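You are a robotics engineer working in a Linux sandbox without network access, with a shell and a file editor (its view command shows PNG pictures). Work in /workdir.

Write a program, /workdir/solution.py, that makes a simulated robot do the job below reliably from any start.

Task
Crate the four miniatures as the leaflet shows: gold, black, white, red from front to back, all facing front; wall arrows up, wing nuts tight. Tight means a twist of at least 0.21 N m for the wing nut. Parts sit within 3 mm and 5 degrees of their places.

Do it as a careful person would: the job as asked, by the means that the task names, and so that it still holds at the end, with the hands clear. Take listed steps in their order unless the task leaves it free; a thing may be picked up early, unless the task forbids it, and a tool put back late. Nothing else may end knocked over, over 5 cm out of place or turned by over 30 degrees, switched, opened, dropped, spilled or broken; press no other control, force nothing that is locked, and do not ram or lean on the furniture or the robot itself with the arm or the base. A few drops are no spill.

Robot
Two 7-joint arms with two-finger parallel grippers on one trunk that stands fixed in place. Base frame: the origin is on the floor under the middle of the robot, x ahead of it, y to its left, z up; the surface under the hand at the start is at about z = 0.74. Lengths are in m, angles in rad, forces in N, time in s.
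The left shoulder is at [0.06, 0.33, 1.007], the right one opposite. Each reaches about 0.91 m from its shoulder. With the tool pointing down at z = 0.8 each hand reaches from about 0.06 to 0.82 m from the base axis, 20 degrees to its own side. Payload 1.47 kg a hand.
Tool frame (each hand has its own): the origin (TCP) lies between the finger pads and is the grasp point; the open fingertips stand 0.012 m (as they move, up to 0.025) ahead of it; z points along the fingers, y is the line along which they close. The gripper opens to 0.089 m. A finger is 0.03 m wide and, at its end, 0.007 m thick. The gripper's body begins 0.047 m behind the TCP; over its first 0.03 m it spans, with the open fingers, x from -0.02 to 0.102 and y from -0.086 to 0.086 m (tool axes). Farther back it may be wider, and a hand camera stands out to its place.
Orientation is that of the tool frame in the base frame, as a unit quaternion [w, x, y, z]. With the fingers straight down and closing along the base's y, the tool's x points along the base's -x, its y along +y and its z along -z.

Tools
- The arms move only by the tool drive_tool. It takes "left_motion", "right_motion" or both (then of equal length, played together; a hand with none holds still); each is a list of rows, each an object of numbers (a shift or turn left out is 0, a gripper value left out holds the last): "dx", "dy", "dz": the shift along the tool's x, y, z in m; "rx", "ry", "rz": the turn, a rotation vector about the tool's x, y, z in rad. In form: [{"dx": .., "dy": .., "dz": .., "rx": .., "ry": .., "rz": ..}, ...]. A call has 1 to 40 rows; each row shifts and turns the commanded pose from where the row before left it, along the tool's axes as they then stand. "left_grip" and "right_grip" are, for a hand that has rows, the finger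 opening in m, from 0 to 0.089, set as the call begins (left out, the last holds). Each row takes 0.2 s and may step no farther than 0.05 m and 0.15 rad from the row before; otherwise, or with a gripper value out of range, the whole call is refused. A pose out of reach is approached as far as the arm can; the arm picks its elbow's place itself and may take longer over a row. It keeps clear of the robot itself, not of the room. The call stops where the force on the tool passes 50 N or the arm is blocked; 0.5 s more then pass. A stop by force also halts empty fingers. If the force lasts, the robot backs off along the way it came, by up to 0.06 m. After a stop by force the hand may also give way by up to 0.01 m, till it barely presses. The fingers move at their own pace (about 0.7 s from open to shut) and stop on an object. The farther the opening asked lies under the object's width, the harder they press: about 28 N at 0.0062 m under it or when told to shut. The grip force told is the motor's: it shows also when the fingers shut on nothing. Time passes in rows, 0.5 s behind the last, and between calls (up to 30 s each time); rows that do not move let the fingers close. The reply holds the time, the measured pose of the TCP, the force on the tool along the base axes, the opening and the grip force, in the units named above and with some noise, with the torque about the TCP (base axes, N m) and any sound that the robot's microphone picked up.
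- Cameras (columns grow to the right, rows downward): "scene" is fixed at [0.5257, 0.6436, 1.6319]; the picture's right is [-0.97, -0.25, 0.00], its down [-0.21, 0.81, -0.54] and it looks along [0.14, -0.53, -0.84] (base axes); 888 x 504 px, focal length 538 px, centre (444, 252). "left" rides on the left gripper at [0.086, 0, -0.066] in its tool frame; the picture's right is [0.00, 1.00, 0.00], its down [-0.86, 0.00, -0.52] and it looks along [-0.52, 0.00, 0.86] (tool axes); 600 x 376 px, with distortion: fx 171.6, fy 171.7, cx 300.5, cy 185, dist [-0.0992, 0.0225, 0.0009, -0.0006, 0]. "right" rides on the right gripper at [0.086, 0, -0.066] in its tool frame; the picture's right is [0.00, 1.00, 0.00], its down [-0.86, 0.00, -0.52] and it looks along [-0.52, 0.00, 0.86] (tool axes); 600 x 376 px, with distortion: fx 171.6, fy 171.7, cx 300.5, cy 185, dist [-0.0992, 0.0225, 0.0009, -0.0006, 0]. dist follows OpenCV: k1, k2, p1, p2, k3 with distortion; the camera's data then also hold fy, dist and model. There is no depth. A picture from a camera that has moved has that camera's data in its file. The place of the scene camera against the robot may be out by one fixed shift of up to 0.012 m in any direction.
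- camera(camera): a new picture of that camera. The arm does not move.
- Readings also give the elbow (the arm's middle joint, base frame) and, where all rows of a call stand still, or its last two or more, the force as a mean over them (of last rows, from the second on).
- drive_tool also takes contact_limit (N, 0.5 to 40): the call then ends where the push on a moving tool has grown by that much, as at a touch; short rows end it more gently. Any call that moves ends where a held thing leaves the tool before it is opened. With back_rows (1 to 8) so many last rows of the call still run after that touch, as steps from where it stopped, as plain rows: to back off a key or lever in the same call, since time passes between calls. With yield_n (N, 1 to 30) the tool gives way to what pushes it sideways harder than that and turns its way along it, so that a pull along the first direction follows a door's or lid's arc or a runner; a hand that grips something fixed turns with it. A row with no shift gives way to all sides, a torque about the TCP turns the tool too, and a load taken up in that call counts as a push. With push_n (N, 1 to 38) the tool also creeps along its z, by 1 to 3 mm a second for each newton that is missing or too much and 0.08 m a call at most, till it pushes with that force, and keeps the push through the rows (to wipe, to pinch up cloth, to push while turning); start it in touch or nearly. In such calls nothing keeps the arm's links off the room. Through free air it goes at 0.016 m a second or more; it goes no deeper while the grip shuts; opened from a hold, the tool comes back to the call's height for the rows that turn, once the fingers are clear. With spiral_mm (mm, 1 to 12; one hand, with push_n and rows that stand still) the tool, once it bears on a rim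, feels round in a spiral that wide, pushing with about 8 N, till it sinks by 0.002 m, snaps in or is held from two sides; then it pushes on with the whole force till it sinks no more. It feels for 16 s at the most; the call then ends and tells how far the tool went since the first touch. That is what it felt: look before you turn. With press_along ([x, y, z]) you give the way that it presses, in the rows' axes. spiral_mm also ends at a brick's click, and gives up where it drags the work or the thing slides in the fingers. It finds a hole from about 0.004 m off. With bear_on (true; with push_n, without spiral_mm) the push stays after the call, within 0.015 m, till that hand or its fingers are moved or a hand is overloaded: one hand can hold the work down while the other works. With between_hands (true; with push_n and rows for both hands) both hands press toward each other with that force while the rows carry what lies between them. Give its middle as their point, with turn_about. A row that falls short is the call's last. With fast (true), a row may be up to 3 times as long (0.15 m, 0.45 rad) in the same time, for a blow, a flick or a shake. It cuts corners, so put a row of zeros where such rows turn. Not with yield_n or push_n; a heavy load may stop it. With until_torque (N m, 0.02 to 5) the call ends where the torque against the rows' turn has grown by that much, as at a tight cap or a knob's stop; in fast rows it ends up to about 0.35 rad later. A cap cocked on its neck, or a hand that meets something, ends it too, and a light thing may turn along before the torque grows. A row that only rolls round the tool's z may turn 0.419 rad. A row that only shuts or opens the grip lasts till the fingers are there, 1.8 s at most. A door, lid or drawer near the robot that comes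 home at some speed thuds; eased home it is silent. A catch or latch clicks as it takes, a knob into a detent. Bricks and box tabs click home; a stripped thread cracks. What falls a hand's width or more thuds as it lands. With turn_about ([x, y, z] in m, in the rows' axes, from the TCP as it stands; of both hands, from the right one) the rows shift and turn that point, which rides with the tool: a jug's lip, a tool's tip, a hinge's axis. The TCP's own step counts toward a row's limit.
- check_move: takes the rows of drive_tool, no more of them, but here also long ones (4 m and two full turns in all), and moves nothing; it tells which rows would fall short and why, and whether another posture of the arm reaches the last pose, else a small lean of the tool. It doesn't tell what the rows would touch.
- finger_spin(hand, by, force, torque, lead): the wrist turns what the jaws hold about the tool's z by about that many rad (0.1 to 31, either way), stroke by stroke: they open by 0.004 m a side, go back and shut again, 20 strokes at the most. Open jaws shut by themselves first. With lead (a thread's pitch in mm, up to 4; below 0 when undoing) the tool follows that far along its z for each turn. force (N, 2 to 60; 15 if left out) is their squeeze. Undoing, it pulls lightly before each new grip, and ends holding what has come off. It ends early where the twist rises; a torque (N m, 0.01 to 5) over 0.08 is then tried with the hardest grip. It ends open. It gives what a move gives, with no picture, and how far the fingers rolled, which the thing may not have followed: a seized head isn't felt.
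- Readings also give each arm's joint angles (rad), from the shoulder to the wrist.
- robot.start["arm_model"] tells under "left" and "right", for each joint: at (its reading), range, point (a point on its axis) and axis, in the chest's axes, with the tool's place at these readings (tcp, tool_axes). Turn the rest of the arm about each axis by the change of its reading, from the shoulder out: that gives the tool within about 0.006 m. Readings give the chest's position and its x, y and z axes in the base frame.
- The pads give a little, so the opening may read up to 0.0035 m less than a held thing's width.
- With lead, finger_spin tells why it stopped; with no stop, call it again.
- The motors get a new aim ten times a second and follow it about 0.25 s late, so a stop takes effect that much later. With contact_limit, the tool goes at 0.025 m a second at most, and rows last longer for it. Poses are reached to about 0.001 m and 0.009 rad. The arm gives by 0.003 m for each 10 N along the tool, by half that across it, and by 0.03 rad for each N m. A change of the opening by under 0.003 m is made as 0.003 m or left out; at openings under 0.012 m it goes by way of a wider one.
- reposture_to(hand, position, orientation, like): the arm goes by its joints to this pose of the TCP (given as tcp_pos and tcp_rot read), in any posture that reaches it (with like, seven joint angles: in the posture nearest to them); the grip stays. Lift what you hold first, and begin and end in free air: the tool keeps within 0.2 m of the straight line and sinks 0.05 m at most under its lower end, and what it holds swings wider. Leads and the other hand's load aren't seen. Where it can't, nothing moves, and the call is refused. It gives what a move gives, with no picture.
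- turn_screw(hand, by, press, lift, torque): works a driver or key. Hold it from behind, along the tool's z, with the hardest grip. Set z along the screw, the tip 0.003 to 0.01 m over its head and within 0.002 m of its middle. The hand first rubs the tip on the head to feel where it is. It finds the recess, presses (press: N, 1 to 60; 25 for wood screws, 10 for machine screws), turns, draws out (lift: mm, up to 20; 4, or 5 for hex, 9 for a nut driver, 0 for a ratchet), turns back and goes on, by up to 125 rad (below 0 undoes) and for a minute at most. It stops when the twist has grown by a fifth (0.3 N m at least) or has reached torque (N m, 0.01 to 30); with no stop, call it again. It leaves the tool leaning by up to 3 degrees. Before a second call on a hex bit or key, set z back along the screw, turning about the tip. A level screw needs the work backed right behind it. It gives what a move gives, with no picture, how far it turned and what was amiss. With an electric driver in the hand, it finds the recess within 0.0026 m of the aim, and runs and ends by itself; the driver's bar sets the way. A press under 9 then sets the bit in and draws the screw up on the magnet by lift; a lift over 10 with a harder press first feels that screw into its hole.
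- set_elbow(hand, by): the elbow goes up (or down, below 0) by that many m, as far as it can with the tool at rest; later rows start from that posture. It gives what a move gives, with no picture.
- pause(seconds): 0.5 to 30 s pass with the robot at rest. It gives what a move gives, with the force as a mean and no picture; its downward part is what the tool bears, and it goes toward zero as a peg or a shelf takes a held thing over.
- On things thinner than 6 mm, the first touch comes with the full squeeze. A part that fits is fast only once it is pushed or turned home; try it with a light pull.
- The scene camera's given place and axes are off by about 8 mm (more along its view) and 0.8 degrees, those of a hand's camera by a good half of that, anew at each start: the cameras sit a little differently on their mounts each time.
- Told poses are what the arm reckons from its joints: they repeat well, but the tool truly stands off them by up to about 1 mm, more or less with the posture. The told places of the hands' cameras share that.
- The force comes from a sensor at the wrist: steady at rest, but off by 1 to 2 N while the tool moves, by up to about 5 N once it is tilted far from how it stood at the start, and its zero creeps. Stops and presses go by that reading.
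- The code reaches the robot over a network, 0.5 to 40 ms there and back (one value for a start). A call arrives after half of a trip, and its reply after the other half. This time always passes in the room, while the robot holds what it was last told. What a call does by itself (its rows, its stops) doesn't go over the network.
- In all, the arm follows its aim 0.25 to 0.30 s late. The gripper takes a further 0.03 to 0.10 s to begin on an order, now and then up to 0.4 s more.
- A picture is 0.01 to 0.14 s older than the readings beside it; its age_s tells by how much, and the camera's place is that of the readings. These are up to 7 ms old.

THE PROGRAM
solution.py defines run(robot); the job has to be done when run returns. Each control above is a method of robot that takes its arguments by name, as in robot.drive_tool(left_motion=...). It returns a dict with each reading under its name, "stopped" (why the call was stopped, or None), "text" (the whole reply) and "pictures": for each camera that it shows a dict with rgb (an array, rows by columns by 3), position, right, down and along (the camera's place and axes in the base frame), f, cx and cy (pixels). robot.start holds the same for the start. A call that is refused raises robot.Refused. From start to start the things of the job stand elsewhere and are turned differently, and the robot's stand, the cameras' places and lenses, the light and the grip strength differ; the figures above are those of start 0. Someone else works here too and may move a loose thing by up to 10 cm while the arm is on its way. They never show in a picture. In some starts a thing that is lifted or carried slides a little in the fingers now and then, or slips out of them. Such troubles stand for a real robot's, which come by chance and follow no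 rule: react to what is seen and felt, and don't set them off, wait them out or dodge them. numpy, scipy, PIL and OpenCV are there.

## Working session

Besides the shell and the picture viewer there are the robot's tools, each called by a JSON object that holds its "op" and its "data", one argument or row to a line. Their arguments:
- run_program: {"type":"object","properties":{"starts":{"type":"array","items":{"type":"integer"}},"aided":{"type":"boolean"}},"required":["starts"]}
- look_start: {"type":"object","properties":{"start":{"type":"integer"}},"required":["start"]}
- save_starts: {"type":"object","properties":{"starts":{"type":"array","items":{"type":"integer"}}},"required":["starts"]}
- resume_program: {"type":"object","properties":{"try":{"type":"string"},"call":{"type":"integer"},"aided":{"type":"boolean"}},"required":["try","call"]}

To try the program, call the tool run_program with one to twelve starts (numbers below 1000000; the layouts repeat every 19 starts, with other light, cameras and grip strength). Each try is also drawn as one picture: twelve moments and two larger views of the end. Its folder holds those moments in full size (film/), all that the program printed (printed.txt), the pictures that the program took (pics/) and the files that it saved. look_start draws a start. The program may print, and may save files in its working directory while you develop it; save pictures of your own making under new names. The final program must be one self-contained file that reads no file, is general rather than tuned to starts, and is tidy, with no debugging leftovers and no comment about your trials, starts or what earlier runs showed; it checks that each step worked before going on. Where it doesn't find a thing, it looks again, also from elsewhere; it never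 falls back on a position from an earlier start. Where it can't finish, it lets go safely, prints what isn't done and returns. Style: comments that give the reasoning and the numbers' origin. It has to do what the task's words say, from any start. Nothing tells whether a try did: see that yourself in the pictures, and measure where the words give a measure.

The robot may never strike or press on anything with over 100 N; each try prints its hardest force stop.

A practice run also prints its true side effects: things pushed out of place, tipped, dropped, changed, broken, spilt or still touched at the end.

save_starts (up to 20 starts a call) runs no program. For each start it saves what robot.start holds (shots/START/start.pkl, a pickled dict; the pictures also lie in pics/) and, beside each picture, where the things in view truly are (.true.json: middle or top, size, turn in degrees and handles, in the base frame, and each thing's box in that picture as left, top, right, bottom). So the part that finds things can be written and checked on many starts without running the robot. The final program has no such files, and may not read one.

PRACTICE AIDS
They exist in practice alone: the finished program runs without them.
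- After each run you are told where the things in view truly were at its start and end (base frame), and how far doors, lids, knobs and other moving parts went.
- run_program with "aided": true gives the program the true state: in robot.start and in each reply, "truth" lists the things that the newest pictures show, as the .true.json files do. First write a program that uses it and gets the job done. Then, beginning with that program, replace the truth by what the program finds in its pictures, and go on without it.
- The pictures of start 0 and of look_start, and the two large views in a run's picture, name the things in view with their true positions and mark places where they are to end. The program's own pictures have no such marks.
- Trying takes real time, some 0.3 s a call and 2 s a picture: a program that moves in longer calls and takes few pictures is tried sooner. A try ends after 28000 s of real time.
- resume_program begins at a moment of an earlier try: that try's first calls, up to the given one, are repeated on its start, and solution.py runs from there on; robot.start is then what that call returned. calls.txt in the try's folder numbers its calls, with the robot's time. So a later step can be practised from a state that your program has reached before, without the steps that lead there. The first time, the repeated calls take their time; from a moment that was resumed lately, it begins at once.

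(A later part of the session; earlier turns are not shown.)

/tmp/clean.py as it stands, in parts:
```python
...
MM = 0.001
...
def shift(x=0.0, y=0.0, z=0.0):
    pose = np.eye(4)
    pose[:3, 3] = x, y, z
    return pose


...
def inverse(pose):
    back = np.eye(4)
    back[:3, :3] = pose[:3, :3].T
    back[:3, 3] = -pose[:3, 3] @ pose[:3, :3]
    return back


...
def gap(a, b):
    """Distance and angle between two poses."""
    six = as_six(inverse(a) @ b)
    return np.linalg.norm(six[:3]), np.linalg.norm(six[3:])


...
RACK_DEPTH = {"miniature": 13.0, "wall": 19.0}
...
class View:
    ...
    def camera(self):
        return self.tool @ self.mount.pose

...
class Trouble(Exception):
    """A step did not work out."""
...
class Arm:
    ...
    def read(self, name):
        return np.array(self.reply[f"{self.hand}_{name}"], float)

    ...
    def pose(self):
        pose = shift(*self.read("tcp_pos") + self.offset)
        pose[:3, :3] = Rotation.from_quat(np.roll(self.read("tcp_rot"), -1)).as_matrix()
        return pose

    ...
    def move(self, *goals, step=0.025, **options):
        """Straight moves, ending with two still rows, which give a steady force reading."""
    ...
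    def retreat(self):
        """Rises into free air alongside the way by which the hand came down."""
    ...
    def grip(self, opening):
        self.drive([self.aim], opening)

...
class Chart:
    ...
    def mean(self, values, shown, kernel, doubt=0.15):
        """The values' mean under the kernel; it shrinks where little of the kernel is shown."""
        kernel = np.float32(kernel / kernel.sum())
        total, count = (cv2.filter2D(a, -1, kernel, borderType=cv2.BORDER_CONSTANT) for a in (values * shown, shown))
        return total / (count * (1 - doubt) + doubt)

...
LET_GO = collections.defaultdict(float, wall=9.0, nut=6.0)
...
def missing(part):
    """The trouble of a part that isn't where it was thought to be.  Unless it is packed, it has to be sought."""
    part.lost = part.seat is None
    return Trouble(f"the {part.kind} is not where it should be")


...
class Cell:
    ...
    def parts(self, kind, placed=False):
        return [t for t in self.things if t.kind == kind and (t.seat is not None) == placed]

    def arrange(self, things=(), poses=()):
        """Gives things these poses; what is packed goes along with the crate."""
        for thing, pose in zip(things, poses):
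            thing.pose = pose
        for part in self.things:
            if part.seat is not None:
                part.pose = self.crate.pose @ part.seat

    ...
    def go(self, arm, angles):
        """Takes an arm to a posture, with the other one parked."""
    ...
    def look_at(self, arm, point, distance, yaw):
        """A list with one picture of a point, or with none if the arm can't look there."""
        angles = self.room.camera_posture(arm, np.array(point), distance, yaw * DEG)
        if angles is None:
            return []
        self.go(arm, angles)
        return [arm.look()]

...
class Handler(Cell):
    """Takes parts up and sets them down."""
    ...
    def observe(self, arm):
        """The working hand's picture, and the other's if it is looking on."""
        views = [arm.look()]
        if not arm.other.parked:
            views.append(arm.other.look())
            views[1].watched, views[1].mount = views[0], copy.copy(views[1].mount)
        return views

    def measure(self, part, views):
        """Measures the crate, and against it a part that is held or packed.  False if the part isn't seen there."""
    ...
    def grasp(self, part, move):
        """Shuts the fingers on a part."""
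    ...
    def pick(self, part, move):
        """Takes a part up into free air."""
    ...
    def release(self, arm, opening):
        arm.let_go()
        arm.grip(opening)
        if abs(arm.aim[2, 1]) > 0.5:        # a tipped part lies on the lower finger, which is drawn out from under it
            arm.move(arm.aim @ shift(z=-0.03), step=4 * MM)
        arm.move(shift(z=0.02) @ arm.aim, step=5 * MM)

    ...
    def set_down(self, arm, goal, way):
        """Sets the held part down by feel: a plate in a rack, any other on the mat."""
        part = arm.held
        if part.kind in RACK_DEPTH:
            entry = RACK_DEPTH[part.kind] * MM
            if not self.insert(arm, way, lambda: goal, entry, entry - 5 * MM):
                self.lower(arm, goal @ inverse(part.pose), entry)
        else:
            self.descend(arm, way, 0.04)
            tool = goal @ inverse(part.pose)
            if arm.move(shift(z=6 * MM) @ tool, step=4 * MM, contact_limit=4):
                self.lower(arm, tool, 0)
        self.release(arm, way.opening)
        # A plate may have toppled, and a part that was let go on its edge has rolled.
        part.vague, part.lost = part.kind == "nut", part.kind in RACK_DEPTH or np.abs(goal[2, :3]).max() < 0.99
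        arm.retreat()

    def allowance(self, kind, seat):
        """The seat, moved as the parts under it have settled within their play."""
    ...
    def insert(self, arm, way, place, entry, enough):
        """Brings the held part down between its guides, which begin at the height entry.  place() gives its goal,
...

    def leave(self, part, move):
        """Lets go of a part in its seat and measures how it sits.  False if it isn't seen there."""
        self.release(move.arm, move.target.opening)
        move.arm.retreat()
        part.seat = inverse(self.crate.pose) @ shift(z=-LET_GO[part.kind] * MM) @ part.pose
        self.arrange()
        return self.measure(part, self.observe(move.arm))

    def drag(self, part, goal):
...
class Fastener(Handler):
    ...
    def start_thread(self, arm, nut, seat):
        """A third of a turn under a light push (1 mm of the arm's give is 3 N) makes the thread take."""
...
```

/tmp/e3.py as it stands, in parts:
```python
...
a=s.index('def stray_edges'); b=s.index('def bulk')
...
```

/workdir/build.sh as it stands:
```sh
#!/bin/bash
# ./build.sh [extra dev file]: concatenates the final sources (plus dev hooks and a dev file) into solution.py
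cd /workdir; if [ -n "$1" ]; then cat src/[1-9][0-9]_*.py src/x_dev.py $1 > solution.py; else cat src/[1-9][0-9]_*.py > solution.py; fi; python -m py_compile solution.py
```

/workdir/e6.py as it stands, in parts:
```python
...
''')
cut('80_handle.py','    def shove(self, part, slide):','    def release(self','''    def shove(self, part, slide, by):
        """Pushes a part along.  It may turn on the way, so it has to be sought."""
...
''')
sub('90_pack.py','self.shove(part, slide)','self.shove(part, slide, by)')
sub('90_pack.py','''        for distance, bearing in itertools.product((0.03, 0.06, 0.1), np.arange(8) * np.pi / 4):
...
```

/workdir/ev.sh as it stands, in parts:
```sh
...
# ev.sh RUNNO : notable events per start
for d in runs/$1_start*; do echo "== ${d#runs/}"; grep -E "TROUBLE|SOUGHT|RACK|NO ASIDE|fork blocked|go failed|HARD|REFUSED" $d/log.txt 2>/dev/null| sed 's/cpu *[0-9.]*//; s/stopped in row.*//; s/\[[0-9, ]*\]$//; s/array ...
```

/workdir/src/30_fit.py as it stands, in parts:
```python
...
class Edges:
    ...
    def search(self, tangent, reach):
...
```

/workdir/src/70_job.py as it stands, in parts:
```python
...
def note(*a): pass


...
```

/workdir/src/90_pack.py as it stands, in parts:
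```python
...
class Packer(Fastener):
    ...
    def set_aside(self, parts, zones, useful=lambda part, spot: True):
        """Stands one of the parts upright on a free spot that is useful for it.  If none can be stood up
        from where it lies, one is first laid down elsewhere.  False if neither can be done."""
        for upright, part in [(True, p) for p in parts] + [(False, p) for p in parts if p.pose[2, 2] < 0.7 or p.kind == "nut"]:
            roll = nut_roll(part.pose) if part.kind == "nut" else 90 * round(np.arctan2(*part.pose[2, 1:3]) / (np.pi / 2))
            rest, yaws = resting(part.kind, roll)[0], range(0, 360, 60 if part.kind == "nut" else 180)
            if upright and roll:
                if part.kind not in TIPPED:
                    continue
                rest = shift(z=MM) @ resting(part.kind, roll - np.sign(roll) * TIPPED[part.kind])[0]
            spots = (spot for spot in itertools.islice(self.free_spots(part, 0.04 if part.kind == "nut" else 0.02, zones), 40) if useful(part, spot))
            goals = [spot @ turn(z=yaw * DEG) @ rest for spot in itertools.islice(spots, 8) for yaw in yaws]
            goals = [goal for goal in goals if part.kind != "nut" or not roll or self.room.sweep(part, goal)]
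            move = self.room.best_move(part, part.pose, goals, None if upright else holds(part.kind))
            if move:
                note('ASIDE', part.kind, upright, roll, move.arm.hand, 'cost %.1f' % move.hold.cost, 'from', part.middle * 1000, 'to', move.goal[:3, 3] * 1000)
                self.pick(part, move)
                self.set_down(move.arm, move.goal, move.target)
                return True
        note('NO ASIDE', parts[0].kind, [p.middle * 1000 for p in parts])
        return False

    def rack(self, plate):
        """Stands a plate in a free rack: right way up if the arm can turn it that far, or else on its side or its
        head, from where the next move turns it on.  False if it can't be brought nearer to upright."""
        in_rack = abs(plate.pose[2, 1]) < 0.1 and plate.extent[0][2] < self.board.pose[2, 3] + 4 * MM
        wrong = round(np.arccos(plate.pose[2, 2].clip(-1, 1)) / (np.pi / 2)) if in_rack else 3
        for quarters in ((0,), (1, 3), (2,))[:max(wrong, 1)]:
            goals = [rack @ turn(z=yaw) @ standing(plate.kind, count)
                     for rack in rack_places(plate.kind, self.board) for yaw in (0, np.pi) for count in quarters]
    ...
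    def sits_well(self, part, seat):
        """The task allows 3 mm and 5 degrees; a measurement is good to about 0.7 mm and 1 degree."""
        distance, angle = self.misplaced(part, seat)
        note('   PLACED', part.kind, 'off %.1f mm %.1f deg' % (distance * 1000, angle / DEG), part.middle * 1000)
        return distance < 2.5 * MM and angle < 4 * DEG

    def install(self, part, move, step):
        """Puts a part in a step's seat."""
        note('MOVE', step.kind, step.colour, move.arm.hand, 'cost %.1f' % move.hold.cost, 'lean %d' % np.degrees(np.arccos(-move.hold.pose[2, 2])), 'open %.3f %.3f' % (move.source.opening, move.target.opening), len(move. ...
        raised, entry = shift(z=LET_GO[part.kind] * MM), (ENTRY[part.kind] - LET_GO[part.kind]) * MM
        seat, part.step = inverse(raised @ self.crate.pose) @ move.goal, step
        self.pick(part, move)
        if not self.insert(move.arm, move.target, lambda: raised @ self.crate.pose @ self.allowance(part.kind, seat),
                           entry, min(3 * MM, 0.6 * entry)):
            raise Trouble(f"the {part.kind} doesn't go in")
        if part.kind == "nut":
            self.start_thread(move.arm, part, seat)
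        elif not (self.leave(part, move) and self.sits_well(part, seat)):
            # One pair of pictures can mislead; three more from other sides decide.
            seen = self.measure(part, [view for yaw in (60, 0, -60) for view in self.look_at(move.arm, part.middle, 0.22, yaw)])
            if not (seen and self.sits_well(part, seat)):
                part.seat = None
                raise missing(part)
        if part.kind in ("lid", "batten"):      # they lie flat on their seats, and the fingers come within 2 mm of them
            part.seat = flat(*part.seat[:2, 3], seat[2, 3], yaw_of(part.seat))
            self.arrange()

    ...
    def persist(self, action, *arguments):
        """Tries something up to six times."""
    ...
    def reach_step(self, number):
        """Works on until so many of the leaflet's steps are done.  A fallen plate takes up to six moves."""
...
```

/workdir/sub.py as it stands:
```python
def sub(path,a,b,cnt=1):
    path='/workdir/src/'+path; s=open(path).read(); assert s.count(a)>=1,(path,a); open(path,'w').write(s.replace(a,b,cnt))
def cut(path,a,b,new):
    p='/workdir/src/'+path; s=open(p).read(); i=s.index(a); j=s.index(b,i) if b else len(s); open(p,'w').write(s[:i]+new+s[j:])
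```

```bash
cd /workdir && f(){ awk -v a=$2 -v b=$3 '$1>=a && $1<=b' runs/047_start$1/log.txt | grep -vE "try |SAVE|lowered" | sed 's/cpu *[0-9.]*//; s/  */ /g; s/views.*//' | cut -c1-100; }; f 144 1213 1352 | paste - - - | cut -c1-220;  echo ...; f 144 1492 1600 | paste - - - | cut -c1-220
```

```text
1215.5 crate 0.67 1348 1 [-0.3 -0.28 -0.68 -2.93 2.19 0.54] 	1215.5 batten 0.75 309 [ 1.03 -0.25 -0.02 1.22 -10.52 1.22]	1226.0 stop [-0.5 0.11 17.17] [-0.1 0.1 0.6]
1228.5 crate 0.67 1349 1 [-0.04 -0.37 -0.45 -2.2 2.08 -1.06] 	1228.5 batten 0.76 308 [-0.32 -0.29 -0.93 1.17 43.02 0.47]	1237.6 stop [ 0.18 0.38 24.68] [-0.2 -0.3 0.7]
1240.0 crate 0.66 1344 1 [ 0.02 0.48 -0.92 -2.52 1.61 1.16] 	1240.0 batten 0.73 308 [-0.45 -0.31 -0.19 0.85 39.91 0.23]	1246.8 stop [ 0.22 -0.38 17. ] [-1.1 -0.2 1.1]
1249.3 crate 0.66 1337 1 [-0.14 -0.32 -0.84 -2.91 0.87 -1.9 ] 	1249.3 batten 0.74 314 [-1.79 -0.33 -0.93 1.01 97.89 -0.46]	1258.5 stop [-0.29 1.03 23.3 ] [-0.3 0. 0.8]
1261.0 crate 0.65 1421 1 [ 0.46 -0.74 0.03 -3.4 -0.34 -1.59] 	1261.0 batten 0.76 322 [ -1.91 -0.25 -1.51 1.29 102.12 0.19]	1269.6 stop [ 0.22 -0.17 22.05] [ 0.3 -0.3 0.2]
1272.2 crate 0.65 1404 1 [-0.26 -0.18 -0.57 -4.46 0.58 0.43] 	1272.2 batten 0.74 323 [ -1.83 -0.27 -1.38 1.19 102.34 -0.08]	1282.8 stop [ 0.54 -0.32 17.53] [0.1 0. 0.3]
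1285.3 crate 0.66 1427 1 [ 0.23 -0.93 0.23 -3.17 1.04 -1.35] 	1285.3 batten 0.78 320 [ -3.8 -0.24 -2.31 1.49 180.61 -1.18]	1296.3 stop [-0.6 -0.29 4.16] [ 0.2 -1.1 -0.4]
1299.3 crate 0.66 1571 1 [ 0.35 -1.06 0.6 -3.1 -0.09 0.43] 	1299.3 batten 0.76 318 [ -3.84 -0.19 -3.01 2.11 182.86 0.07]	1304.7 stop [ 0.57 -0.29 22.27] [-0.3 -0.2 -0.1]
1307.2 crate 0.65 1490 1 [-0.19 -0.03 0.37 -4.27 -0.09 -1.11] 	1307.2 batten 0.75 318 [ -4.11 -0.21 -2.84 1.61 193.8 -0.12]	1316.4 stop [0.42 0.11 4.42] [ 0.5 -0.5 1.2]
1319.4 crate 0.66 1572 1 [ 0.16 -1. 0.67 -3. -0.5 0.88] 	1319.4 batten 0.75 318 [ -4.2 -0.17 -3.05 1.94 195.77 -0.4 ]	1324.5 stop [-0.45 0.02 23.22] [-0.1 0. 0.8]
1327.1 crate 0.65 1532 1 [ 0.13 -0.43 0.47 -2.77 -0.51 0.24] 	1327.1 batten 0.74 318 [ -4.06 -0.13 -3.1 2.06 193.27 -0.16]	1338.2 stop [ 0.47 -0.79 4.73] [ 0.1 -0.3 0.8]
1341.2 crate 0.65 1587 1 [ 0.2 -1. 0.6 -2.65 -1.01 0.12] 	1341.2 batten 0.73 317 [ -4.11 -0.06 -3.14 2.23 194.17 -0.13]	
...
1500.3 stop [-0.01 0.18 25.4 ] [ 0.4 -0.2 0.8]	1502.7 crate 0.68 1691 1 [ 0.03 -0.74 -0.4 -3.95 1.92 -1.06] 	1502.7 batten 0.73 301 [ 0.01 -0.19 -1.15 -0.3 5.98 3.6 ]
1507.8 stop [-0.48 -0.3 25.48] [-0.4 0.6 1.7]	1510.2 crate 0.68 1705 1 [-0.26 -0.46 -0.27 -3.5 2.3 -0.35] 	1510.2 batten 0.73 301 [ 0.09 -0.27 -0.94 -0.99 3.34 2.1 ]
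1516.3 stop [ 0.37 0.42 25.53] [ 0.7 -0.4 1.4]	1518.7 crate 0.68 1702 1 [ 0.01 -0.75 -0.15 -3.58 1.91 -0.53] 	1518.7 batten 0.73 300 [ 0.06 -0.28 -1.05 -0.56 4.9 1.75]
1527.4 stop [-0.42 -0.52 24.75] [-0.3 0.3 1.6]	1529.8 crate 0.68 1694 1 [-0.32 -0.52 -0.39 -3.84 2.31 -0.67] 	1529.8 batten 0.72 300 [ 0.04 -0.3 -1.12 -1.1 6.07 1.31]
1538.5 stop [ 0.12 0.62 25.26] [ 0.2 -0.1 1.3]	1540.8 crate 0.68 1703 1 [-0.44 -0.71 -0.36 -3.88 2.16 -0.54] 	1540.8 batten 0.73 301 [-0.02 -0.25 -1.06 -0.61 6.79 2.37]
1549.7 stop [-0.38 -0.16 25.51] [ 0.1 -0.1 0.8]	1552.0 crate 0.68 1701 1 [ 0.1 -0.61 -0.22 -3.29 2.06 -0.71] 	1552.0 batten 0.73 300 [-0.01 -0.26 -1.09 -0.58 8.28 2.29]
1560.7 stop [-0.35 0.43 25.5 ] [-0.4 0. 1.4]	1563.1 crate 0.68 1686 1 [-0.1 -0.43 -0.33 -3.87 2.22 -0.09] 	1563.1 batten 0.72 301 [ 0.05 -0.25 -0.99 -1.04 5.96 1.64]
1572.3 stop [ 0.18 -1.15 20.65] [ 0.3 -1.1 0.1]	1574.9 crate 0.68 1704 1 [-0.34 -0.78 -0.37 -3.82 1.98 -0.68] 	1574.9 batten 0.73 300 [-0.04 -0.27 -1.15 -0.93 9. 1.52]
1583.3 stop [ 0.28 0.75 25.29] [-0.1 -0.1 0.8]	1585.7 crate 0.69 1684 1 [ 0.12 -0.65 -0.35 -3.85 1.95 -0.89] 	1585.7 batten 0.73 301 [-0.06 -0.25 -1.11 -0.75 9.57 3.18]
1594.3 stop [ 0.06 -0.48 25.24] [0.1 0.2 1.7]	1596.6 crate 0.68 1701 1 [-0.3 -0.68 -0.24 -3.85 2.26 -0.28] 	1596.6 batten 0.73 299 [-0.04 -0.27 -1.16 -0.82 9.09 2.38]
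```

```bash
cd /workdir && cat > t62.py <<'E'
import glob,re
for d in sorted(glob.glob('runs/03[7-9]_*')+glob.glob('runs/04[0-47-9]_*')+glob.glob('runs/05*_*')):
    try: L=open(d+'/log.txt').read().split('\n')
    except: continue
    kind=None
    for i,l in enumerate(L):
        m=re.search(r'MOVE (.*?) (None|red|white|black|gold) (left|right)',l)
        if m: kind=m.group(1);H=[];hand=m.group(3);w=''
        if 'watch' in l: w=l.split('watch')[1]
        if 'lowered' in l and kind: H.append(float(re.findall(r'-?\d+\.?\d*',l.split('lowered')[1])[2]))
        if ' feel ' in l and kind in('batten','lid') and len(H)>1:
            nxt=[x for x in L[i:i+6] if re.search(r'    +(batten|lid) 0',x) or re.search(r'    +crate 0',x)]
            print(d[5:],kind,hand,re.sub(' +',' ',w),[round(h) for h in H],re.sub(r'np.float64\((-?\d\.\d\d)\d*\)',r'\1',l.split('feel')[1]))
            for x in nxt: print('      ',re.sub(' +',' ',x[16:]).split('views')[0])
E
python t62.py; grep -E "PLACED|    (lid|batten) 0" runs/047_start144/log.txt | grep -A1 -B1 -E "PLACED (lid|batten)" | grep -v "^--" | sed 's/cpu *[0-9.]*//; s/  */ /g' | cut -c1-110 | head -12
```

```text
040_start115 batten right  True [-0.14 0.08 0.03] [24, 24, 24, 23, 23, 24, 0]  (-0.44, -0.66)
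        crate 0.64 1358 6 [ 0.18 -0.09 -0.76 -1.35 1.15 -1.79] 
        batten 0.76 323 [ 1.06 -82.12 137.05 -36.58 -3.1 2.15]
        crate 0.71 1901 1 [-0.34 -1.05 0.09 -3.1 1.04 -1.04] 
040_start121 batten right  True [-0.14 0.08 0.03] [24, 23, 23, 23, 23, 24, 0]  (-0.44, -0.66)
        crate 0.61 1340 6 [ 0.1 -0.91 0.42 -0.71 2.49 -3.98] 
        batten 0.71 326 [ -0.42 -81.1 136.62 37.96 -2.26 6.38]
        crate 0.71 1848 1 [-0.18 -0.62 0.83 -2.49 1.76 -1.5 ] 
040_start123 batten left  True [-0.05 -0.16 0.03] [25, 25, 25, 1]  (-0.79, -0.04)
        crate 0.71 1899 1 [-0.16 -0.49 0.14 -1.15 1.62 0.51] 
        batten 0.85 382 [ -1.28 -81.22 139.48 -1.44 36.1 3139.28]
043_start127 batten left  True [-0.05 -0.16 0.03] [24, 1]  (0, 0)
        crate 0.68 1962 1 [ 0.01 -0.53 -0.1 0.14 1.14 0.65] 
        batten 0.75 387 [ -0.46 -80.44 139.53 -3.95 19.96 3139.59]
044_start137 batten right  True [-0.14 0.08 0.03] [21, 0]  (0, 0)
        crate 0.64 1394 6 [ 0.15 -0.25 -0.38 0.83 0.96 -3.2 ] 
        batten 0.77 347 [ 0.45 -79.94 138.61 59.31 3.64 0.64]
047_start144 batten left  True [-0.05 -0.16 0.03] [25, 25, 25, 25, 26, 25, 25, 26, 26, 21, 25, 25, 1]  (0.15, -1.49)
        crate 0.68 1861 1 [-0.15 -0.86 -0.53 -0.89 1.79 0.35] 
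        batten 0.76 385 [ 0.01 -81.96 139.85 -11.37 -0.01 -3.03]
047_start147 lid right  True [-0.17 0.11 0.05] [28, 30, 29, 1]  (-0.79, -0.04)
        crate 0.60 800 6 [-0.24 1.03 -0.1 -0.48 -0.46 -1.42] 
        lid 0.60 869 [ 0.19 -1.03 134.14 -4.69 -0.64 4.26]
047_start148 batten left  True [-0.05 -0.16 0.03] [26, 25, 25, 25, 25, 25, 1]  (-0.44, -0.66)
        crate 0.75 1855 1 [ 0.09 -0.65 -0.18 -0.65 0.31 -0.79] 
        batten 0.87 384 [ 0.25 -80.91 139.57 -28.54 -3.04 -3.24]
1051.4 lid 0.67 877 [ 0.86 -0.51 135.41 2.01 -0.03 -0.9 ]
1051.4 PLACED lid off 1.7 mm 0.1 deg [571.16 85.31 897.72]
1137.1 batten 0.82 316 [ 0.52 -0.15 3.39 -0.47 -1.8 1.31]
1161.4 batten 0.79 328 [ 0.49 80.19 138.47 -14.01 1.84 -2.7 ]
1161.4 PLACED batten off 0.8 mm 0.8 deg [570.74 164.58 893.26]
1200.3 batten 0.78 309 [ 0.8 -0.21 -0.66 0.83 -3.64 2.01]
1621.7 batten 0.76 385 [ 0.01 -81.96 139.85 -11.37 -0.01 -3.03]
1621.7 PLACED batten off 1.6 mm 0.7 deg [570.48 5.95 894.17]
2929.8 lid 0.71 167 [ 0.78 -0.36 133.31 -3.51 23.01 -3.18]
```

```bash
cd /workdir && cat > t63.py <<'E'
import glob,re,sys
for d in sorted(glob.glob('runs/03[7-9]_*')+glob.glob('runs/04[0-47-9]_*')+glob.glob('runs/05*_*')):
    try: L=open(d+'/log.txt').read().split('\n')
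    except: continue
    for i,l in enumerate(L):
        m=re.search(r'MOVE (.*?) (None|red|white|black|gold) (left|right)',l)
        if m: kind=m.group(1);first=True;i0=i;col=m.group(2)
        m=re.search(r'PLACED (.*) off ([\d.]+) mm ([\d.]+) deg',l)
        if m and first and m.group(1)==kind:
            first=False
            if kind==sys.argv[1] and float(m.group(2))>float(sys.argv[2]):
                j=next((k for k in range(i,len(L)) if 'MOVE' in L[k]),len(L))
                c=lambda x: re.sub(r'(\.\d)\d',r'\1',re.sub(' +',' ',x[16:]).split('views')[0].split('q3')[0])
                print(d[5:],col,L[i0].split()[-13:-12])
                print('   ',' |'.join(c(x) for x in L[i0:j] if re.search(r'    %s 0|lowered|stop |PLACED|TROUBLE|RACK'%kind,x)).replace(kind,'')[:700])
E
python t63.py miniature 2.0; python t63.py wall 2.9
```

```text
040_start120 black ['cost']
      0.7 122 [-0.4 -0.3 2.8 -0.7 3.8 -1.6] |  0.6 378 [-0.3 -0.3 2.3 -3.4 6.5 0.7] | lowered [ 0.2 -0.5 -2.7] [-0.3 0.3 2.5]  |  0.6 363 [ -17.0 -1.7 29.2 -18.6 3.9 -1578.7] | PLACED  off 3.1 mm 1.1 deg [519.6 83.9 821.9] |  0.7 574 [ -14.7 -1.4 31.5 -0.6 -18.6 -1570.7] | PLACED  off 1.2 mm 1.0 deg [520.6 83.9 824.1]
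043_start125 black ['cost']
      0.6 122 [-2.4 -0.3 7.9 -2. 10.1 -1.6] |  0.5 367 [-2.0 -0.3 8.3 -1.4 9.9 -2.3] | lowered [ 0.7 0.2 -4.6] [ 0.1 -0.3 0.2]  |  0.6 345 [ -17.7 -1.7 29.2 -20.5 6.2 -1583.5] | PLACED  off 3.3 mm 1.3 deg [567.7 85.3 822.1] |  0.7 624 [ -15.5 -0.8 31.6 1.5 -9.2 -1574.4] | PLACED  off 0.7 mm 0.5 deg [568.7 85.0 824.2]
043_start127 gold ['cost']
      0.7 135 [-2.6 -0.5 8.7 -3.5 10.6 -2.5] |  0.5 330 [ 0.5 0.2 16.3 0.8 3.0 -1.2] | lowered [ 0.2 -0.0 -3.1] [0.1 0. 0. ]  |  0.7 343 [ -48.3 0.2 28.8 -13.1 3.8 -1576.8] | PLACED  off 3.2 mm 0.8 deg [486.7 85.3 822.1] |  0.6 671 [ -47.1 -0.1 30.5 4.5 -12.8 -1571.4 ] | PLACED  off 1.5 mm 0.7 deg [487.0 85.2 823.7]
043_start130 gold ['cost']
      0.7 125 [ -1.6 -0.2 1.9 -1.4 -31.2 0.0] |  0.6 286 [ -1.1 -0.4 0.8 -0.4 -18.6 3.3] | stop [ 0.8 -0.3 -0.6] [ 0.1 -0.6 1.7] | lowered [ 0.8 -0.3 -0.6] [ 0.1 -0.6 1.7]  |  0.7 293 [ -48.0 -2.3 32.1 -9.4 7.8 -1577.4] | PLACED  off 2.3 mm 0.7 deg [588.3 82.9 825.5]
044_start136 red ['cost']
      0.8 123 [-0.1 0.4 -0.0 0.7 3.7 7.2] |  0.6 263 [-2.6 -0.5 1.1 -7.7 -1.8 0.9] | stop [-0.5 -0.5 -0.6] [ 0.2 -0.5 1.2] | lowered [-0.5 -0.5 -0.6] [ 0.2 -0.5 1.2]  |  0.8 284 [ 47.1 -2.3 32.8 -3.2 5.9 -1558.8] | PLACED  off 2.7 mm 0.8 deg [532.3 -19.3 831.1] |  0.7 686 [ 47.4 -1.8 31.7 3.3 6.5 -1560.5] | PLACED  off 2.2 mm 0.7 deg [532.5 -18.0 830.2]
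044_start136 black ['cost']
      0.7 158 [ 0.3 -0.4 -0.1 -3.4 0.1 -3.5] |  0.6 364 [-0.9 -0.2 0.1 -1.9 -3.2 0.6] | stop [ 0.2 -0.2 -0.7] [0.3 0.3 1. ] | lowered [ 0.2 -0.2 -0.7] [0.3 0.3 1. ]  |  0.6 371 [ -17.0 -2.0 32.3 -6.3 8.8 -1558.4 ] | PLACED  off 2.2 mm 0.9 deg [468.3 -18.9 830.3]
047_start145 gold ['cost']
      0.7 125 [ -1.1 -0.6 2.3 -4.2 -23.3 2.2] |  0.6 260 [ -1.1 -0.6 2.0 -2.3 -22.5 1.5] | stop [ 0.4 -0.3 -1.2] [ 0.1 -0.2 1.7] | lowered [ 0.4 -0.3 -1.2] [ 0.1 -0.2 1.7]  |  0.7 279 [ -47.2 -2.1 33.0 6.1 8.9 -1568.5] | PLACED  off 2.9 mm 0.6 deg [537.3 -17.7 826.2] |  0.6 683 [ -46.7 -2.9 31.1 1.8 -12.9 -1573.6] | PLACED  off 2.8 mm 0.7 deg [536.7 -17.9 824.2] |TROUBLE the  is not where it should be None [0.024, 0.005] | PLACED  off 2.4 mm 0.5 deg [536.4 -16.8 825.0]
037_start107 None ['cost']
      0.7 186 [ 0.1 -0.3 -1.1 -1.9 -5.4 -0.9] |  0.7 247 [ 0.1 -0.3 -0.4 -1.4 -4.7 0.0] | lowered [ 0.0 -0.2 1.7] [-0.1 -0.3 -0.3]  |  0.7 248 [ -76.4 -0.3 25.7 1.4 0.8 -1566.9] | PLACED  off 3.8 mm 0.2 deg [509.5 -15.5 830.1] |  0.7 348 [ -77.0 -2.5 25.8 -35.1 -14.4 -1558.9] | PLACED  off 3.9 mm 2.1 deg [508.5 -16.8 829.4] |TROUBLE the  is not where it should be None [0.088, 0.097] | PLACED  off 1.9 mm 1.1 deg [508.8 -16.8 825.5]
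037_start109 None ['cost']
      0.8 162 [ 0.1 0.1 -0.2 1.1 3.6 0.4] |  0.8 213 [-0.0 0.1 -0.2 0.2 4.3 2.3] | lowered [-0.0 0.3 1.0] [ 0.2 -0.3 -0.1]  |  0.8 251 [ -77.5 -0.7 25.3 -8.6 4.9 -1572.4] | PLACED  off 3.5 mm 0.5 deg [506.9 34.9 830.0] |  0.8 265 [ -75.5 -0.4 20.3 7.6 -13.4 -1574.0] | PLACED  off 1.7 mm 0.8 deg [508.4 35.3 824.6] |  0.9 102 [ -75.3 -0.7 21.3 9.1 -8.8 -1572.3]
044_start139 None ['cost']
      0.8 202 [ 0.0 -0.0 -1.0 -0.7 -0.5 -1.3] |  0.7 267 [-0.1 0.0 -0.6 -1.3 1.2 -1.9] | lowered [0.1 0.5 1.7] [-0.2 0.3 0.1]  |  0.7 251 [ -1.9 -76.7 25.0 -3.8 -4.5 -3140.4] | PLACED  off 3.6 mm 0.2 deg [534.4 8.9 829.2 ] |  0.8 360 [ -0.4 -76.4 22.8 -3.5 5.5 3141.5] | PLACED  off 1.1 mm 0.2 deg [534.6 9.2 826.9]
044_start142 None ['cost']
      0.7 228 [ 0.2 -0.0 -0.7 0.0 -4.1 -0.4] |  0.7 277 [ 0.1 0.0 -0.5 0.6 -5.6 0.0] | lowered [-0.1 0.0 1.2 ] [-0.6 -0.1 -0.3]  |  0.6 208 [ -0.4 76.4 25.0 4.9 -2.7 3140.0] | PLACED  off 3.0 mm 0.2 deg [578.4 162.2 829.6] |  0.8 360 [ -1.1 76.6 21.7 1.4 3.2 -3141.3] | PLACED  off 1.2 mm 0.1 deg [577.2 162.3 826.5 ]
047_start144 None ['cost']
      0.7 173 [ 0.3 -0.2 1.2 -2.3 -5.4 -0.6] |  0.7 235 [ 0.1 -0.1 1.9 -0.8 -0.7 -1.7] | lowered [-0.1 -0.2 1.7] [-0.2 -0.2 0.1]  |  0.8 249 [ -77.0 -1.2 25.6 -6.3 6.3 -1569.7] | PLACED  off 3.8 mm 0.5 deg [508.6 84.2 830.3] |  0.8 305 [ -76.2 -1.8 23.3 -9.3 -6.3 -1568.5] | PLACED  off 1.9 mm 0.6 deg [509.1 83.7 827.7] |  0.9 102 [ -76.2 -1.6 24.3 -6.2 -5.0 -1572.5]
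047_start146 None ['cost']
      0.8 195 [ 0.0 0.1 -0.1 0.8 -1.2 -0.5] |  0.7 262 [-0.0 0.1 -0.2 -0.7 -2.6 -0.6] | lowered [ 0.6 -0.1 1.3] [ 0. 0.2 -0.1]  |  0.8 252 [ -1.6 -78.8 25.1 -0.2 28.9 3141.0] | PLACED  off 3.8 mm 1.1 deg [532.8 7.5 829.7] |  0.8 284 [ -0.0 -79.1 20.5 -9.7 -35.2 -3139.7] | PLACED  off 2.0 mm 1.3 deg [534.9 7.7 825.0]
047_start147 None ['cost']
      0.7 191 [-0.1 0.1 -1.2 2.2 3.5 1.7] |  0.7 243 [-0.0 0.1 -0.1 1.3 -0.5 2.4] | lowered [0.4 0.3 0.9] [-0.1 -0.5 0.3]  |  0.7 246 [ -76.3 0.0 24.8 40.2 34.1 -1568.7] | PLACED  off 3.8 mm 2.7 deg [508.4 33.3 828.9] |  0.7 346 [ -75.9 -2.3 23.8 43.5 39.6 -1585.9 ] | PLACED  off 5.6 mm 3.2 deg [509.0 30.0 827.4] |TROUBLE the  is not where it should be None [0.089, 0.096] | PLACED  off 1.9 mm 0.6 deg [508.6 32.3 825.2] |  0.9 102 [ -75.6 -2.5 22.6 -2.9 -17.1 -1571.4]
047_start148 None ['cost']
      0.8 207 [-0.2 -0.2 -0.7 -1.6 -0.1 -2.6] |  0.8 262 [-0.1 -0.4 -0.5 -2.4 -0.4 0.7] | lowered [-0.1 0.3 0.2] [-0.4 -0.3 0. ]  |  0.8 252 [ -0.4 -77.9 25.3 3.8 16.5 3140.6] | PLACED  off 3.4 mm 0.6 deg [565.1 9.1 829.8] |  0.9 289 [ -0.7 -77.8 21.3 -4.9 -21.2 -3141.5 ] | PLACED  off 1.0 mm 0.8 deg [564.4 9.1 826.0]
```

```bash
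cd /workdir && cat > t64.py <<'E'
import glob,re,sys,numpy as np
num=lambda s:[float(x) for x in re.findall(r'-?\d+\.?\d*',s)]
R=[]
for d in sorted(glob.glob('runs/03[7-9]_*')+glob.glob('runs/04[0-47-9]_*')+glob.glob('runs/05*_*')):
    try: L=open(d+'/log.txt').read().split('\n')
    except: continue
    kind=None
    for i,l in enumerate(L):
        m=re.search(r'MOVE (.*?) (None|red|white|black|gold) (left|right)',l)
        if m: kind=m.group(1);M=[];col=m.group(2);hand=m.group(3);done=False;w=None;cf=None
        if kind!='miniature' or done: continue
        if 'watch' in l: w=num(l.split('[')[1])
        if 'confirm' in l: cf=num(l.split('[')[1])
        if re.search(r'    miniature 0',l): M.append(num(l.split('miniature')[1]))
        if 'PLACED' in l and len(M)>=3:
            done=True; a=M[-2]; f=M[-1]
            R.append((d[5:],col,hand,w,a[0],a[1],a[2],a[4],a[6],a[2]+.078*a[6],f[3],f[2],f[4],cf[0]))
A=np.array([r[4:] for r in R]); b=A[:,5]; y=A[:,6]
print(len(R),'y mean %.2f sd %.2f'%(y.mean(),y.std()))
for lo,hi in ((-9,-2),(-2,-1.2),(-1.2,-.6),(-.6,0),(0,.6),(.6,1.2),(1.2,9)):
    k=(b>=lo)&(b<hi); print(lo,hi,k.sum(),'mean b %.2f y %.2f sd %.2f'%(b[k].mean(),y[k].mean(),y[k].std()) if k.any() else '')
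for r in R:
    if abs(r[9])>1.5 or abs(r[10])>1.5: print(r[0],r[1],r[2],r[3],'sup %.2f %d x %.1f z %.1f sw %.0f b %.1f -> y %.1f'%r[4:11])
import collections
W=collections.defaultdict(list)
for r in R: W[tuple(r[3])].append((r[9],r[10]))
for k,v in W.items(): v=np.array(v); print(k,len(v),'b',v[:,0].mean().round(2),v[:,0].std().round(2),'y',v[:,1].mean().round(2),v[:,1].std().round(2))
E
python t64.py; sed -n '/def watch_postures/,/def /p' src/60_plan.py
```

```text
186 y mean -0.27 sd 0.65
-9 -2 4 mean b -2.66 y -2.21 sd 0.15
-2 -1.2 2 mean b -1.23 y -1.92 sd 0.13
-1.2 -0.6 13 mean b -0.72 y -0.47 sd 0.46
-0.6 0 50 mean b -0.21 y -0.23 sd 0.56
0 0.6 84 mean b 0.27 y -0.19 sd 0.56
0.6 1.2 24 mean b 0.85 y -0.04 sd 0.58
1.2 9 9 mean b 2.66 y -0.29 sd 0.57
037_start106 gold left [-0.17, -0.11, 0.05] sup 0.74 314 x 0.6 z 7.4 sw 20 b 2.2 -> y 0.2
037_start108 black left [-0.17, -0.11, 0.05] sup 0.73 358 x 0.9 z -1.3 sw -5 b 0.5 -> y -2.0
037_start110 black left [-0.14, -0.08, 0.03] sup 0.58 347 x 3.4 z -0.1 sw 1 b 3.5 -> y 0.2
040_start113 black left [-0.14, -0.08, 0.03] sup 0.65 331 x 2.3 z -0.9 sw 19 b 3.8 -> y -1.0
040_start114 black left [-0.14, -0.08, 0.03] sup 0.66 327 x 3.0 z -0.7 sw 0 b 3.0 -> y 0.1
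040_start120 black left [-0.17, -0.11, 0.05] sup 0.62 378 x -0.4 z 2.4 sw 7 b 0.2 -> y -1.8
040_start123 black left [-0.05, -0.16, 0.03] sup 0.72 350 x 1.9 z -0.8 sw 2 b 2.1 -> y 0.0
040_start124 black left [-0.17, -0.11, 0.05] sup 0.72 364 x 2.0 z -0.3 sw -0 b 2.0 -> y -1.1
043_start125 black left [-0.14, -0.08, 0.03] sup 0.52 367 x -2.0 z 8.3 sw 10 b -1.3 -> y -1.8
043_start130 gold left [-0.14, -0.08, 0.03] sup 0.67 286 x -1.1 z 0.9 sw -19 b -2.6 -> y -2.4
044_start135 black left [0.03, -0.16, 0.03] sup 0.70 280 x 2.7 z -0.5 sw 2 b 2.8 -> y 0.5
044_start136 red left [0.02, -0.2, 0.05] sup 0.65 263 x -2.7 z 1.1 sw -2 b -2.8 -> y -2.4
044_start136 black left [-0.17, -0.11, 0.05] sup 0.67 364 x -0.9 z 0.2 sw -3 b -1.2 -> y -2.0
044_start137 gold left [-0.17, -0.11, 0.05] sup 0.68 334 x -0.6 z 1.6 sw -23 b -2.3 -> y -2.0
047_start144 black left [-0.14, -0.08, 0.03] sup 0.69 343 x 1.6 z 0.1 sw 3 b 1.8 -> y -0.6
047_start145 black left [-0.19, -0.06, 0.05] sup 0.65 324 x 2.7 z -0.5 sw 1 b 2.8 -> y -0.9
047_start145 gold left [0.02, -0.2, 0.05] sup 0.65 260 x -1.2 z 2.1 sw -23 b -2.9 -> y -2.1
(-0.2, -0.14, 0.07) 2 b 0.32 0.32 y -0.32 0.34
(-0.17, -0.11, 0.05) 65 b 0.09 0.63 y -0.53 0.59
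(0.03, -0.16, 0.03) 7 b 0.6 0.94 y 0.36 0.36
(-0.01, -0.17, 0.03) 1 b -0.15 0.0 y 0.79 0.0
(-0.01, -0.16, 0.03) 7 b 0.15 0.63 y 0.05 0.36
(-0.05, -0.16, 0.03) 13 b 0.33 0.68 y -0.12 0.29
(-0.13, -0.16, 0.05) 23 b 0.13 0.46 y 0.01 0.38
(-0.16, -0.04, 0.03) 13 b 0.19 0.38 y -0.12 0.37
(-0.14, -0.08, 0.03) 24 b 0.38 1.4 y -0.34 0.75
(-0.09, -0.18, 0.05) 4 b 0.45 0.53 y -0.23 0.62
(-0.19, -0.06, 0.05) 6 b 0.58 1.05 y -0.68 0.41
(0.02, -0.2, 0.05) 7 b -0.4 1.61 y -0.54 1.16
(-0.09, -0.14, 0.03) 11 b 0.07 0.45 y -0.0 0.73
(-0.03, -0.2, 0.05) 2 b -0.06 0.06 y 0.72 0.14
(-0.12, -0.16, 0.05) 1 b 0.27 0.0 y 0.04 0.0
    def watch_postures(self, arm, point, theirs):
        """Postures, nearest first, from which the camera sees a point from the front corner on the arm's own
        side.  The hand stands upright enough to fit in there; the point lies toward the wide picture's side."""
        for distance, bearing, mirror in itertools.product((0.17, 0.2, 0.24, 0.28, 0.33), (50, 65, 35, 80), SIDES):
            yaw = np.pi - arm.side * bearing * DEG
            away = turn(z=yaw)[:3, 0]
            tool = turn(*30 * DEG * np.cross((0, 0, 1), away)) @ pointing_down((0, 0, 0), yaw + mirror * np.pi / 2, 20 * DEG)
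            tool[:3, 3] = point + distance * (away + (0, 0, 0.55)) - (tool @ TOLD_MOUNT)[:3, 3]
            angles = self.posture(arm, tool)
            if (angles is not None and self.link_clearance(arm, angles, theirs) > 0.02
                    and self.clearance([(gripper_shape(arm.opening), tool)]) >= self.ROOMY):
                yield angles
```

```bash
cd /workdir && grep -n "namedtuple" src/[1-9]*.py | cut -c1-170; sed -n '/def let_go/,/^    def [a-z]*(/p' src/40_arm.py | head -20; sed -n '/    def move(/,/    def roll/p' src/40_arm.py | head -90; sed -n '/^class Thing/,/^def /p' src/*0_*.py | head -60
```

```text
src/60_plan.py:7:Hold = collections.namedtuple("Hold", "pose width give cost stages", defaults=[()])
src/60_plan.py:9:Way = collections.namedtuple("Way", "poses angles opening cost back")
src/60_plan.py:10:Move = collections.namedtuple("Move", "arm hold source lift goal target")
src/60_plan.py:12:Sweep = collections.namedtuple("Sweep", "arm way poses upright")
src/60_plan.py:14:Slide = collections.namedtuple("Slide", "arm way end")
src/65_leaflet.py:10:Step = collections.namedtuple("Step", "kind colour seat")
    def let_go(self):
        """Notes that the held part is on its own, and returns it."""
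        part, self.held = self.held, None
        part.pose, part.shape, part.hand = self.pose @ part.pose, SHAPES[part.kind], None
        return part

    def drive(self, poses, opening=None, **options):
    def move(self, *goals, step=0.025, **options):
        """Straight moves, ending with two still rows, which give a steady force reading."""
        poses = [self.aim]
        for goal in goals:
            start = poses[-1]
            distance, angle = gap(start, goal)
            count = int(max(distance / step, angle / 0.1)) + 1
            poses += [between(start, goal, (k + 1) / count) for k in range(count)]
        return self.drive(poses[1:] + [poses[-1]] * 2, **options)

    def retreat(self):
        """Rises into free air alongside the way by which the hand came down."""
        passed = [pose for pose in self.exit if pose[2, 3] < self.aim[2, 3] + 5 * MM] or self.exit[:1]
        goals = [shift(*pose[:2, 3] - passed[-1][:2, 3], pose[2, 3] - self.aim[2, 3]) @ self.aim
                 for pose in self.exit[len(passed):]]
        self.exit = []
        if goals:
            self.move(*goals, step=0.015)

    def roll(self, angle, step=0.4, **options):
class Thing:
    """Something with a pose: a part in the base frame, or fixed to the tool of the hand
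    that holds it.  A camera's mount is a thing without a shape."""

    def __init__(self, kind, pose, shape=None):
        self.kind, self.pose, self.hand = kind, pose, None
        self.shape = shape or SHAPES.get(kind)
        self.colour = self.boxed = self.box = None
        self.move = None        # the last move that was begun with it
        self.refuge = None      # while it is held: a pose where it can be put down, and the way there
        self.seat = None        # once it is packed, its pose in the crate's frame
        self.step = None        # the leaflet's step for which it was last packed
        self.vague = kind == "nut"      # it needs a closer look before it is grasped
        self.lost = False       # it has to be sought
        self.sought = False     # it has been measured from five sides
        self.stray = False      # it leans or lies on other things, or stands the wrong way up
        self.made_way = []      # the parts for whose sake it has been moved
        self.slides = 0         # how often it has been slid to get at it
        self.turns, self.tight = 0.0, False     # how far a nut has been screwed on

    @property
    def middle(self):
        return apply(self.pose, self.shape.bounds.mean(0))

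    @property
    def extent(self):
        """The lowest and highest corner of an upright box round it."""
        if self.boxed is not self.pose:
            corners = apply(self.pose, self.shape.corners)
            self.boxed, self.box = self.pose, (corners.min(0), corners.max(0))
        return self.box

    def distance(self, points):
        """At least how far the nearest of the points lies outside it, up to 0.05 m."""
        return self.shape.clearance(apply(inverse(self.pose), points), 0.05).min()


def about_middle(thing, turned):
```

```bash
cd /workdir && python - <<'E'
from sub import *
sub('80_handle.py', '''    def leave(self, part, move):
        """Lets go of a part in its seat and measures how it sits.  False if it isn't seen there."""
        self.release(move.arm, move.target.opening)
        move.arm.retreat()
        part.seat = inverse(self.crate.pose) @ shift(z=-LET_GO[part.kind] * MM) @ part.pose
        self.arrange()
        return self.measure(part, self.observe(move.arm))
''', '''    def leave(self, part, move, seat):
        """Lets go of a part in its seat and measures how it sits.  False if it isn't seen there."""
        self.release(move.arm, move.target.opening)
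        move.arm.retreat()
        part.seat = inverse(self.crate.pose) @ part.pose
        part.seat[2, 3] = seat[2, 3]
        self.arrange()
        return self.measure(part, self.observe(move.arm))

    def ease_over(self, part, move, aside):
        """Takes hold of a packed part once more, and slides it this far across the crate."""
        arm, by = move.arm, shift(*aside * self.crate.pose[:3, 1])
        self.grasp(part, move._replace(source=move.target))
        arm.move(shift(z=MM) @ arm.aim, shift(z=MM) @ by @ arm.aim, by @ arm.aim, step=MM, contact_limit=6)
        note('   EASED', aside * 1000, arm.read('contact_force'), arm.reply['stopped'])
        arm.grip(move.target.opening)
        arm.retreat()
        part.seat = shift(y=aside) @ part.seat
        self.arrange()
''')
sub('80_handle.py', '''        # A plate may have toppled, and a part that was let go on its edge has rolled.
        part.vague, part.lost = part.kind == "nut", part.kind in RACK_DEPTH or np.abs(goal[2, :3]).max() < 0.99
''', '''        # A plate may have toppled; a part that was let go on its edge has rolled, and one let go early has dropped.
        part.vague = part.kind == "nut"
        part.lost = part.kind in RACK_DEPTH or np.abs(goal[2, :3]).max() < 0.99 or gap(part.pose, goal)[0] > 5 * MM
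''')
sub('90_pack.py', '''        self.pick(part, move)
        if not self.insert(move.arm, move.target, lambda: raised @ self.crate.pose @ self.allowance(part.kind, seat),
                           entry, min(3 * MM, 0.6 * entry)):
            raise Trouble(f"the {part.kind} doesn't go in")
        if part.kind == "nut":
            self.start_thread(move.arm, part, seat)
        elif not (self.leave(part, move) and self.sits_well(part, seat)):
            # One pair of pictures can mislead; three more from other sides decide.
            seen = self.measure(part, [view for yaw in (60, 0, -60) for view in self.look_at(move.arm, part.middle, 0.22, yaw)])
            if not (seen and self.sits_well(part, seat)):
                part.seat = None
                raise missing(part)
''', '''        # A batten that has swung lets a fingertip meet the lid first; 8 mm short it is on both studs, and drops home.
        enough = 8 * MM if part.kind == "batten" else min(3 * MM, 0.6 * entry)
        self.pick(part, move)
        if not self.insert(move.arm, move.target, lambda: raised @ self.crate.pose @ self.allowance(part.kind, seat), entry, enough):
            raise Trouble(f"the {part.kind} doesn't go in")
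        if part.kind == "nut":
            self.start_thread(move.arm, part, seat)
        elif not (self.leave(part, move, seat) and self.sits_well(part, seat)) or self.off_centre(part, seat):
            self.make_sure(part, move, seat)
''')
sub('90_pack.py', '''    def install(self, part, move, step):''', '''    def off_centre(self, part, seat):
        """Nothing guides a miniature or a blue comb across the crate.  Returns how far it should be slid,
        or 0 if it is within half the tolerance, or too far out to be in its slots."""
        aside = (seat - part.seat)[1, 3]
        return aside if part.kind in ("miniature", "blue comb") and 1.5 * MM < abs(aside) < 6 * MM else 0

    def make_sure(self, part, move, seat):
        """One pair of pictures can mislead; three more from other sides decide whether a part sits well."""
        for left in (2, 1, 0):
            seen = self.measure(part, [view for yaw in (60, 0, -60) for view in self.look_at(move.arm, part.middle, 0.22, yaw)])
            if not (seen and left and self.off_centre(part, seat)):
                break
            self.ease_over(part, move, self.off_centre(part, seat))
        if not (seen and self.sits_well(part, seat)):
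            part.seat = None
            raise missing(part)

    def install(self, part, move, step):''')
E
cat > src/x30.py <<'E'

_allow=Handler.allowance
_n=int(os.getcwd().split('start')[1])
def _al(self,kind,seat):
    k=len(self.parts(kind,True))
    if kind=='miniature': return shift(y=[.0028,0,-.0025,.0035][(k+_n)%4])@_allow(self,kind,seat)
    if kind=='blue comb': return shift(y=[.003,-.0025][(k+_n)%2])@_allow(self,kind,seat)
    return _allow(self,kind,seat)
Handler.allowance=_al
def _fill(self,home):
    for number in range(8):
        if number==2: self.persist(self.make_room)
        self.reach_step(number+1)
    self.go(self.left,self.left.park); self.go(self.right,self.right.park)
    tr=self.robot.camera(camera='scene').get('truth'); tr=tr['things'] if isinstance(tr,dict) else tr
    for t in tr:
        if any(k in t['name'] for k in('miniature','comb','base')): note('TRUE',t['name'],t['centre'],t['yaw'],t['tilt'])
Packer.fill=_fill
E
./build.sh src/x30.py; python clean.py /tmp/clean.py
```

```text
attrs never read set()
2816 lines, longest 149
```

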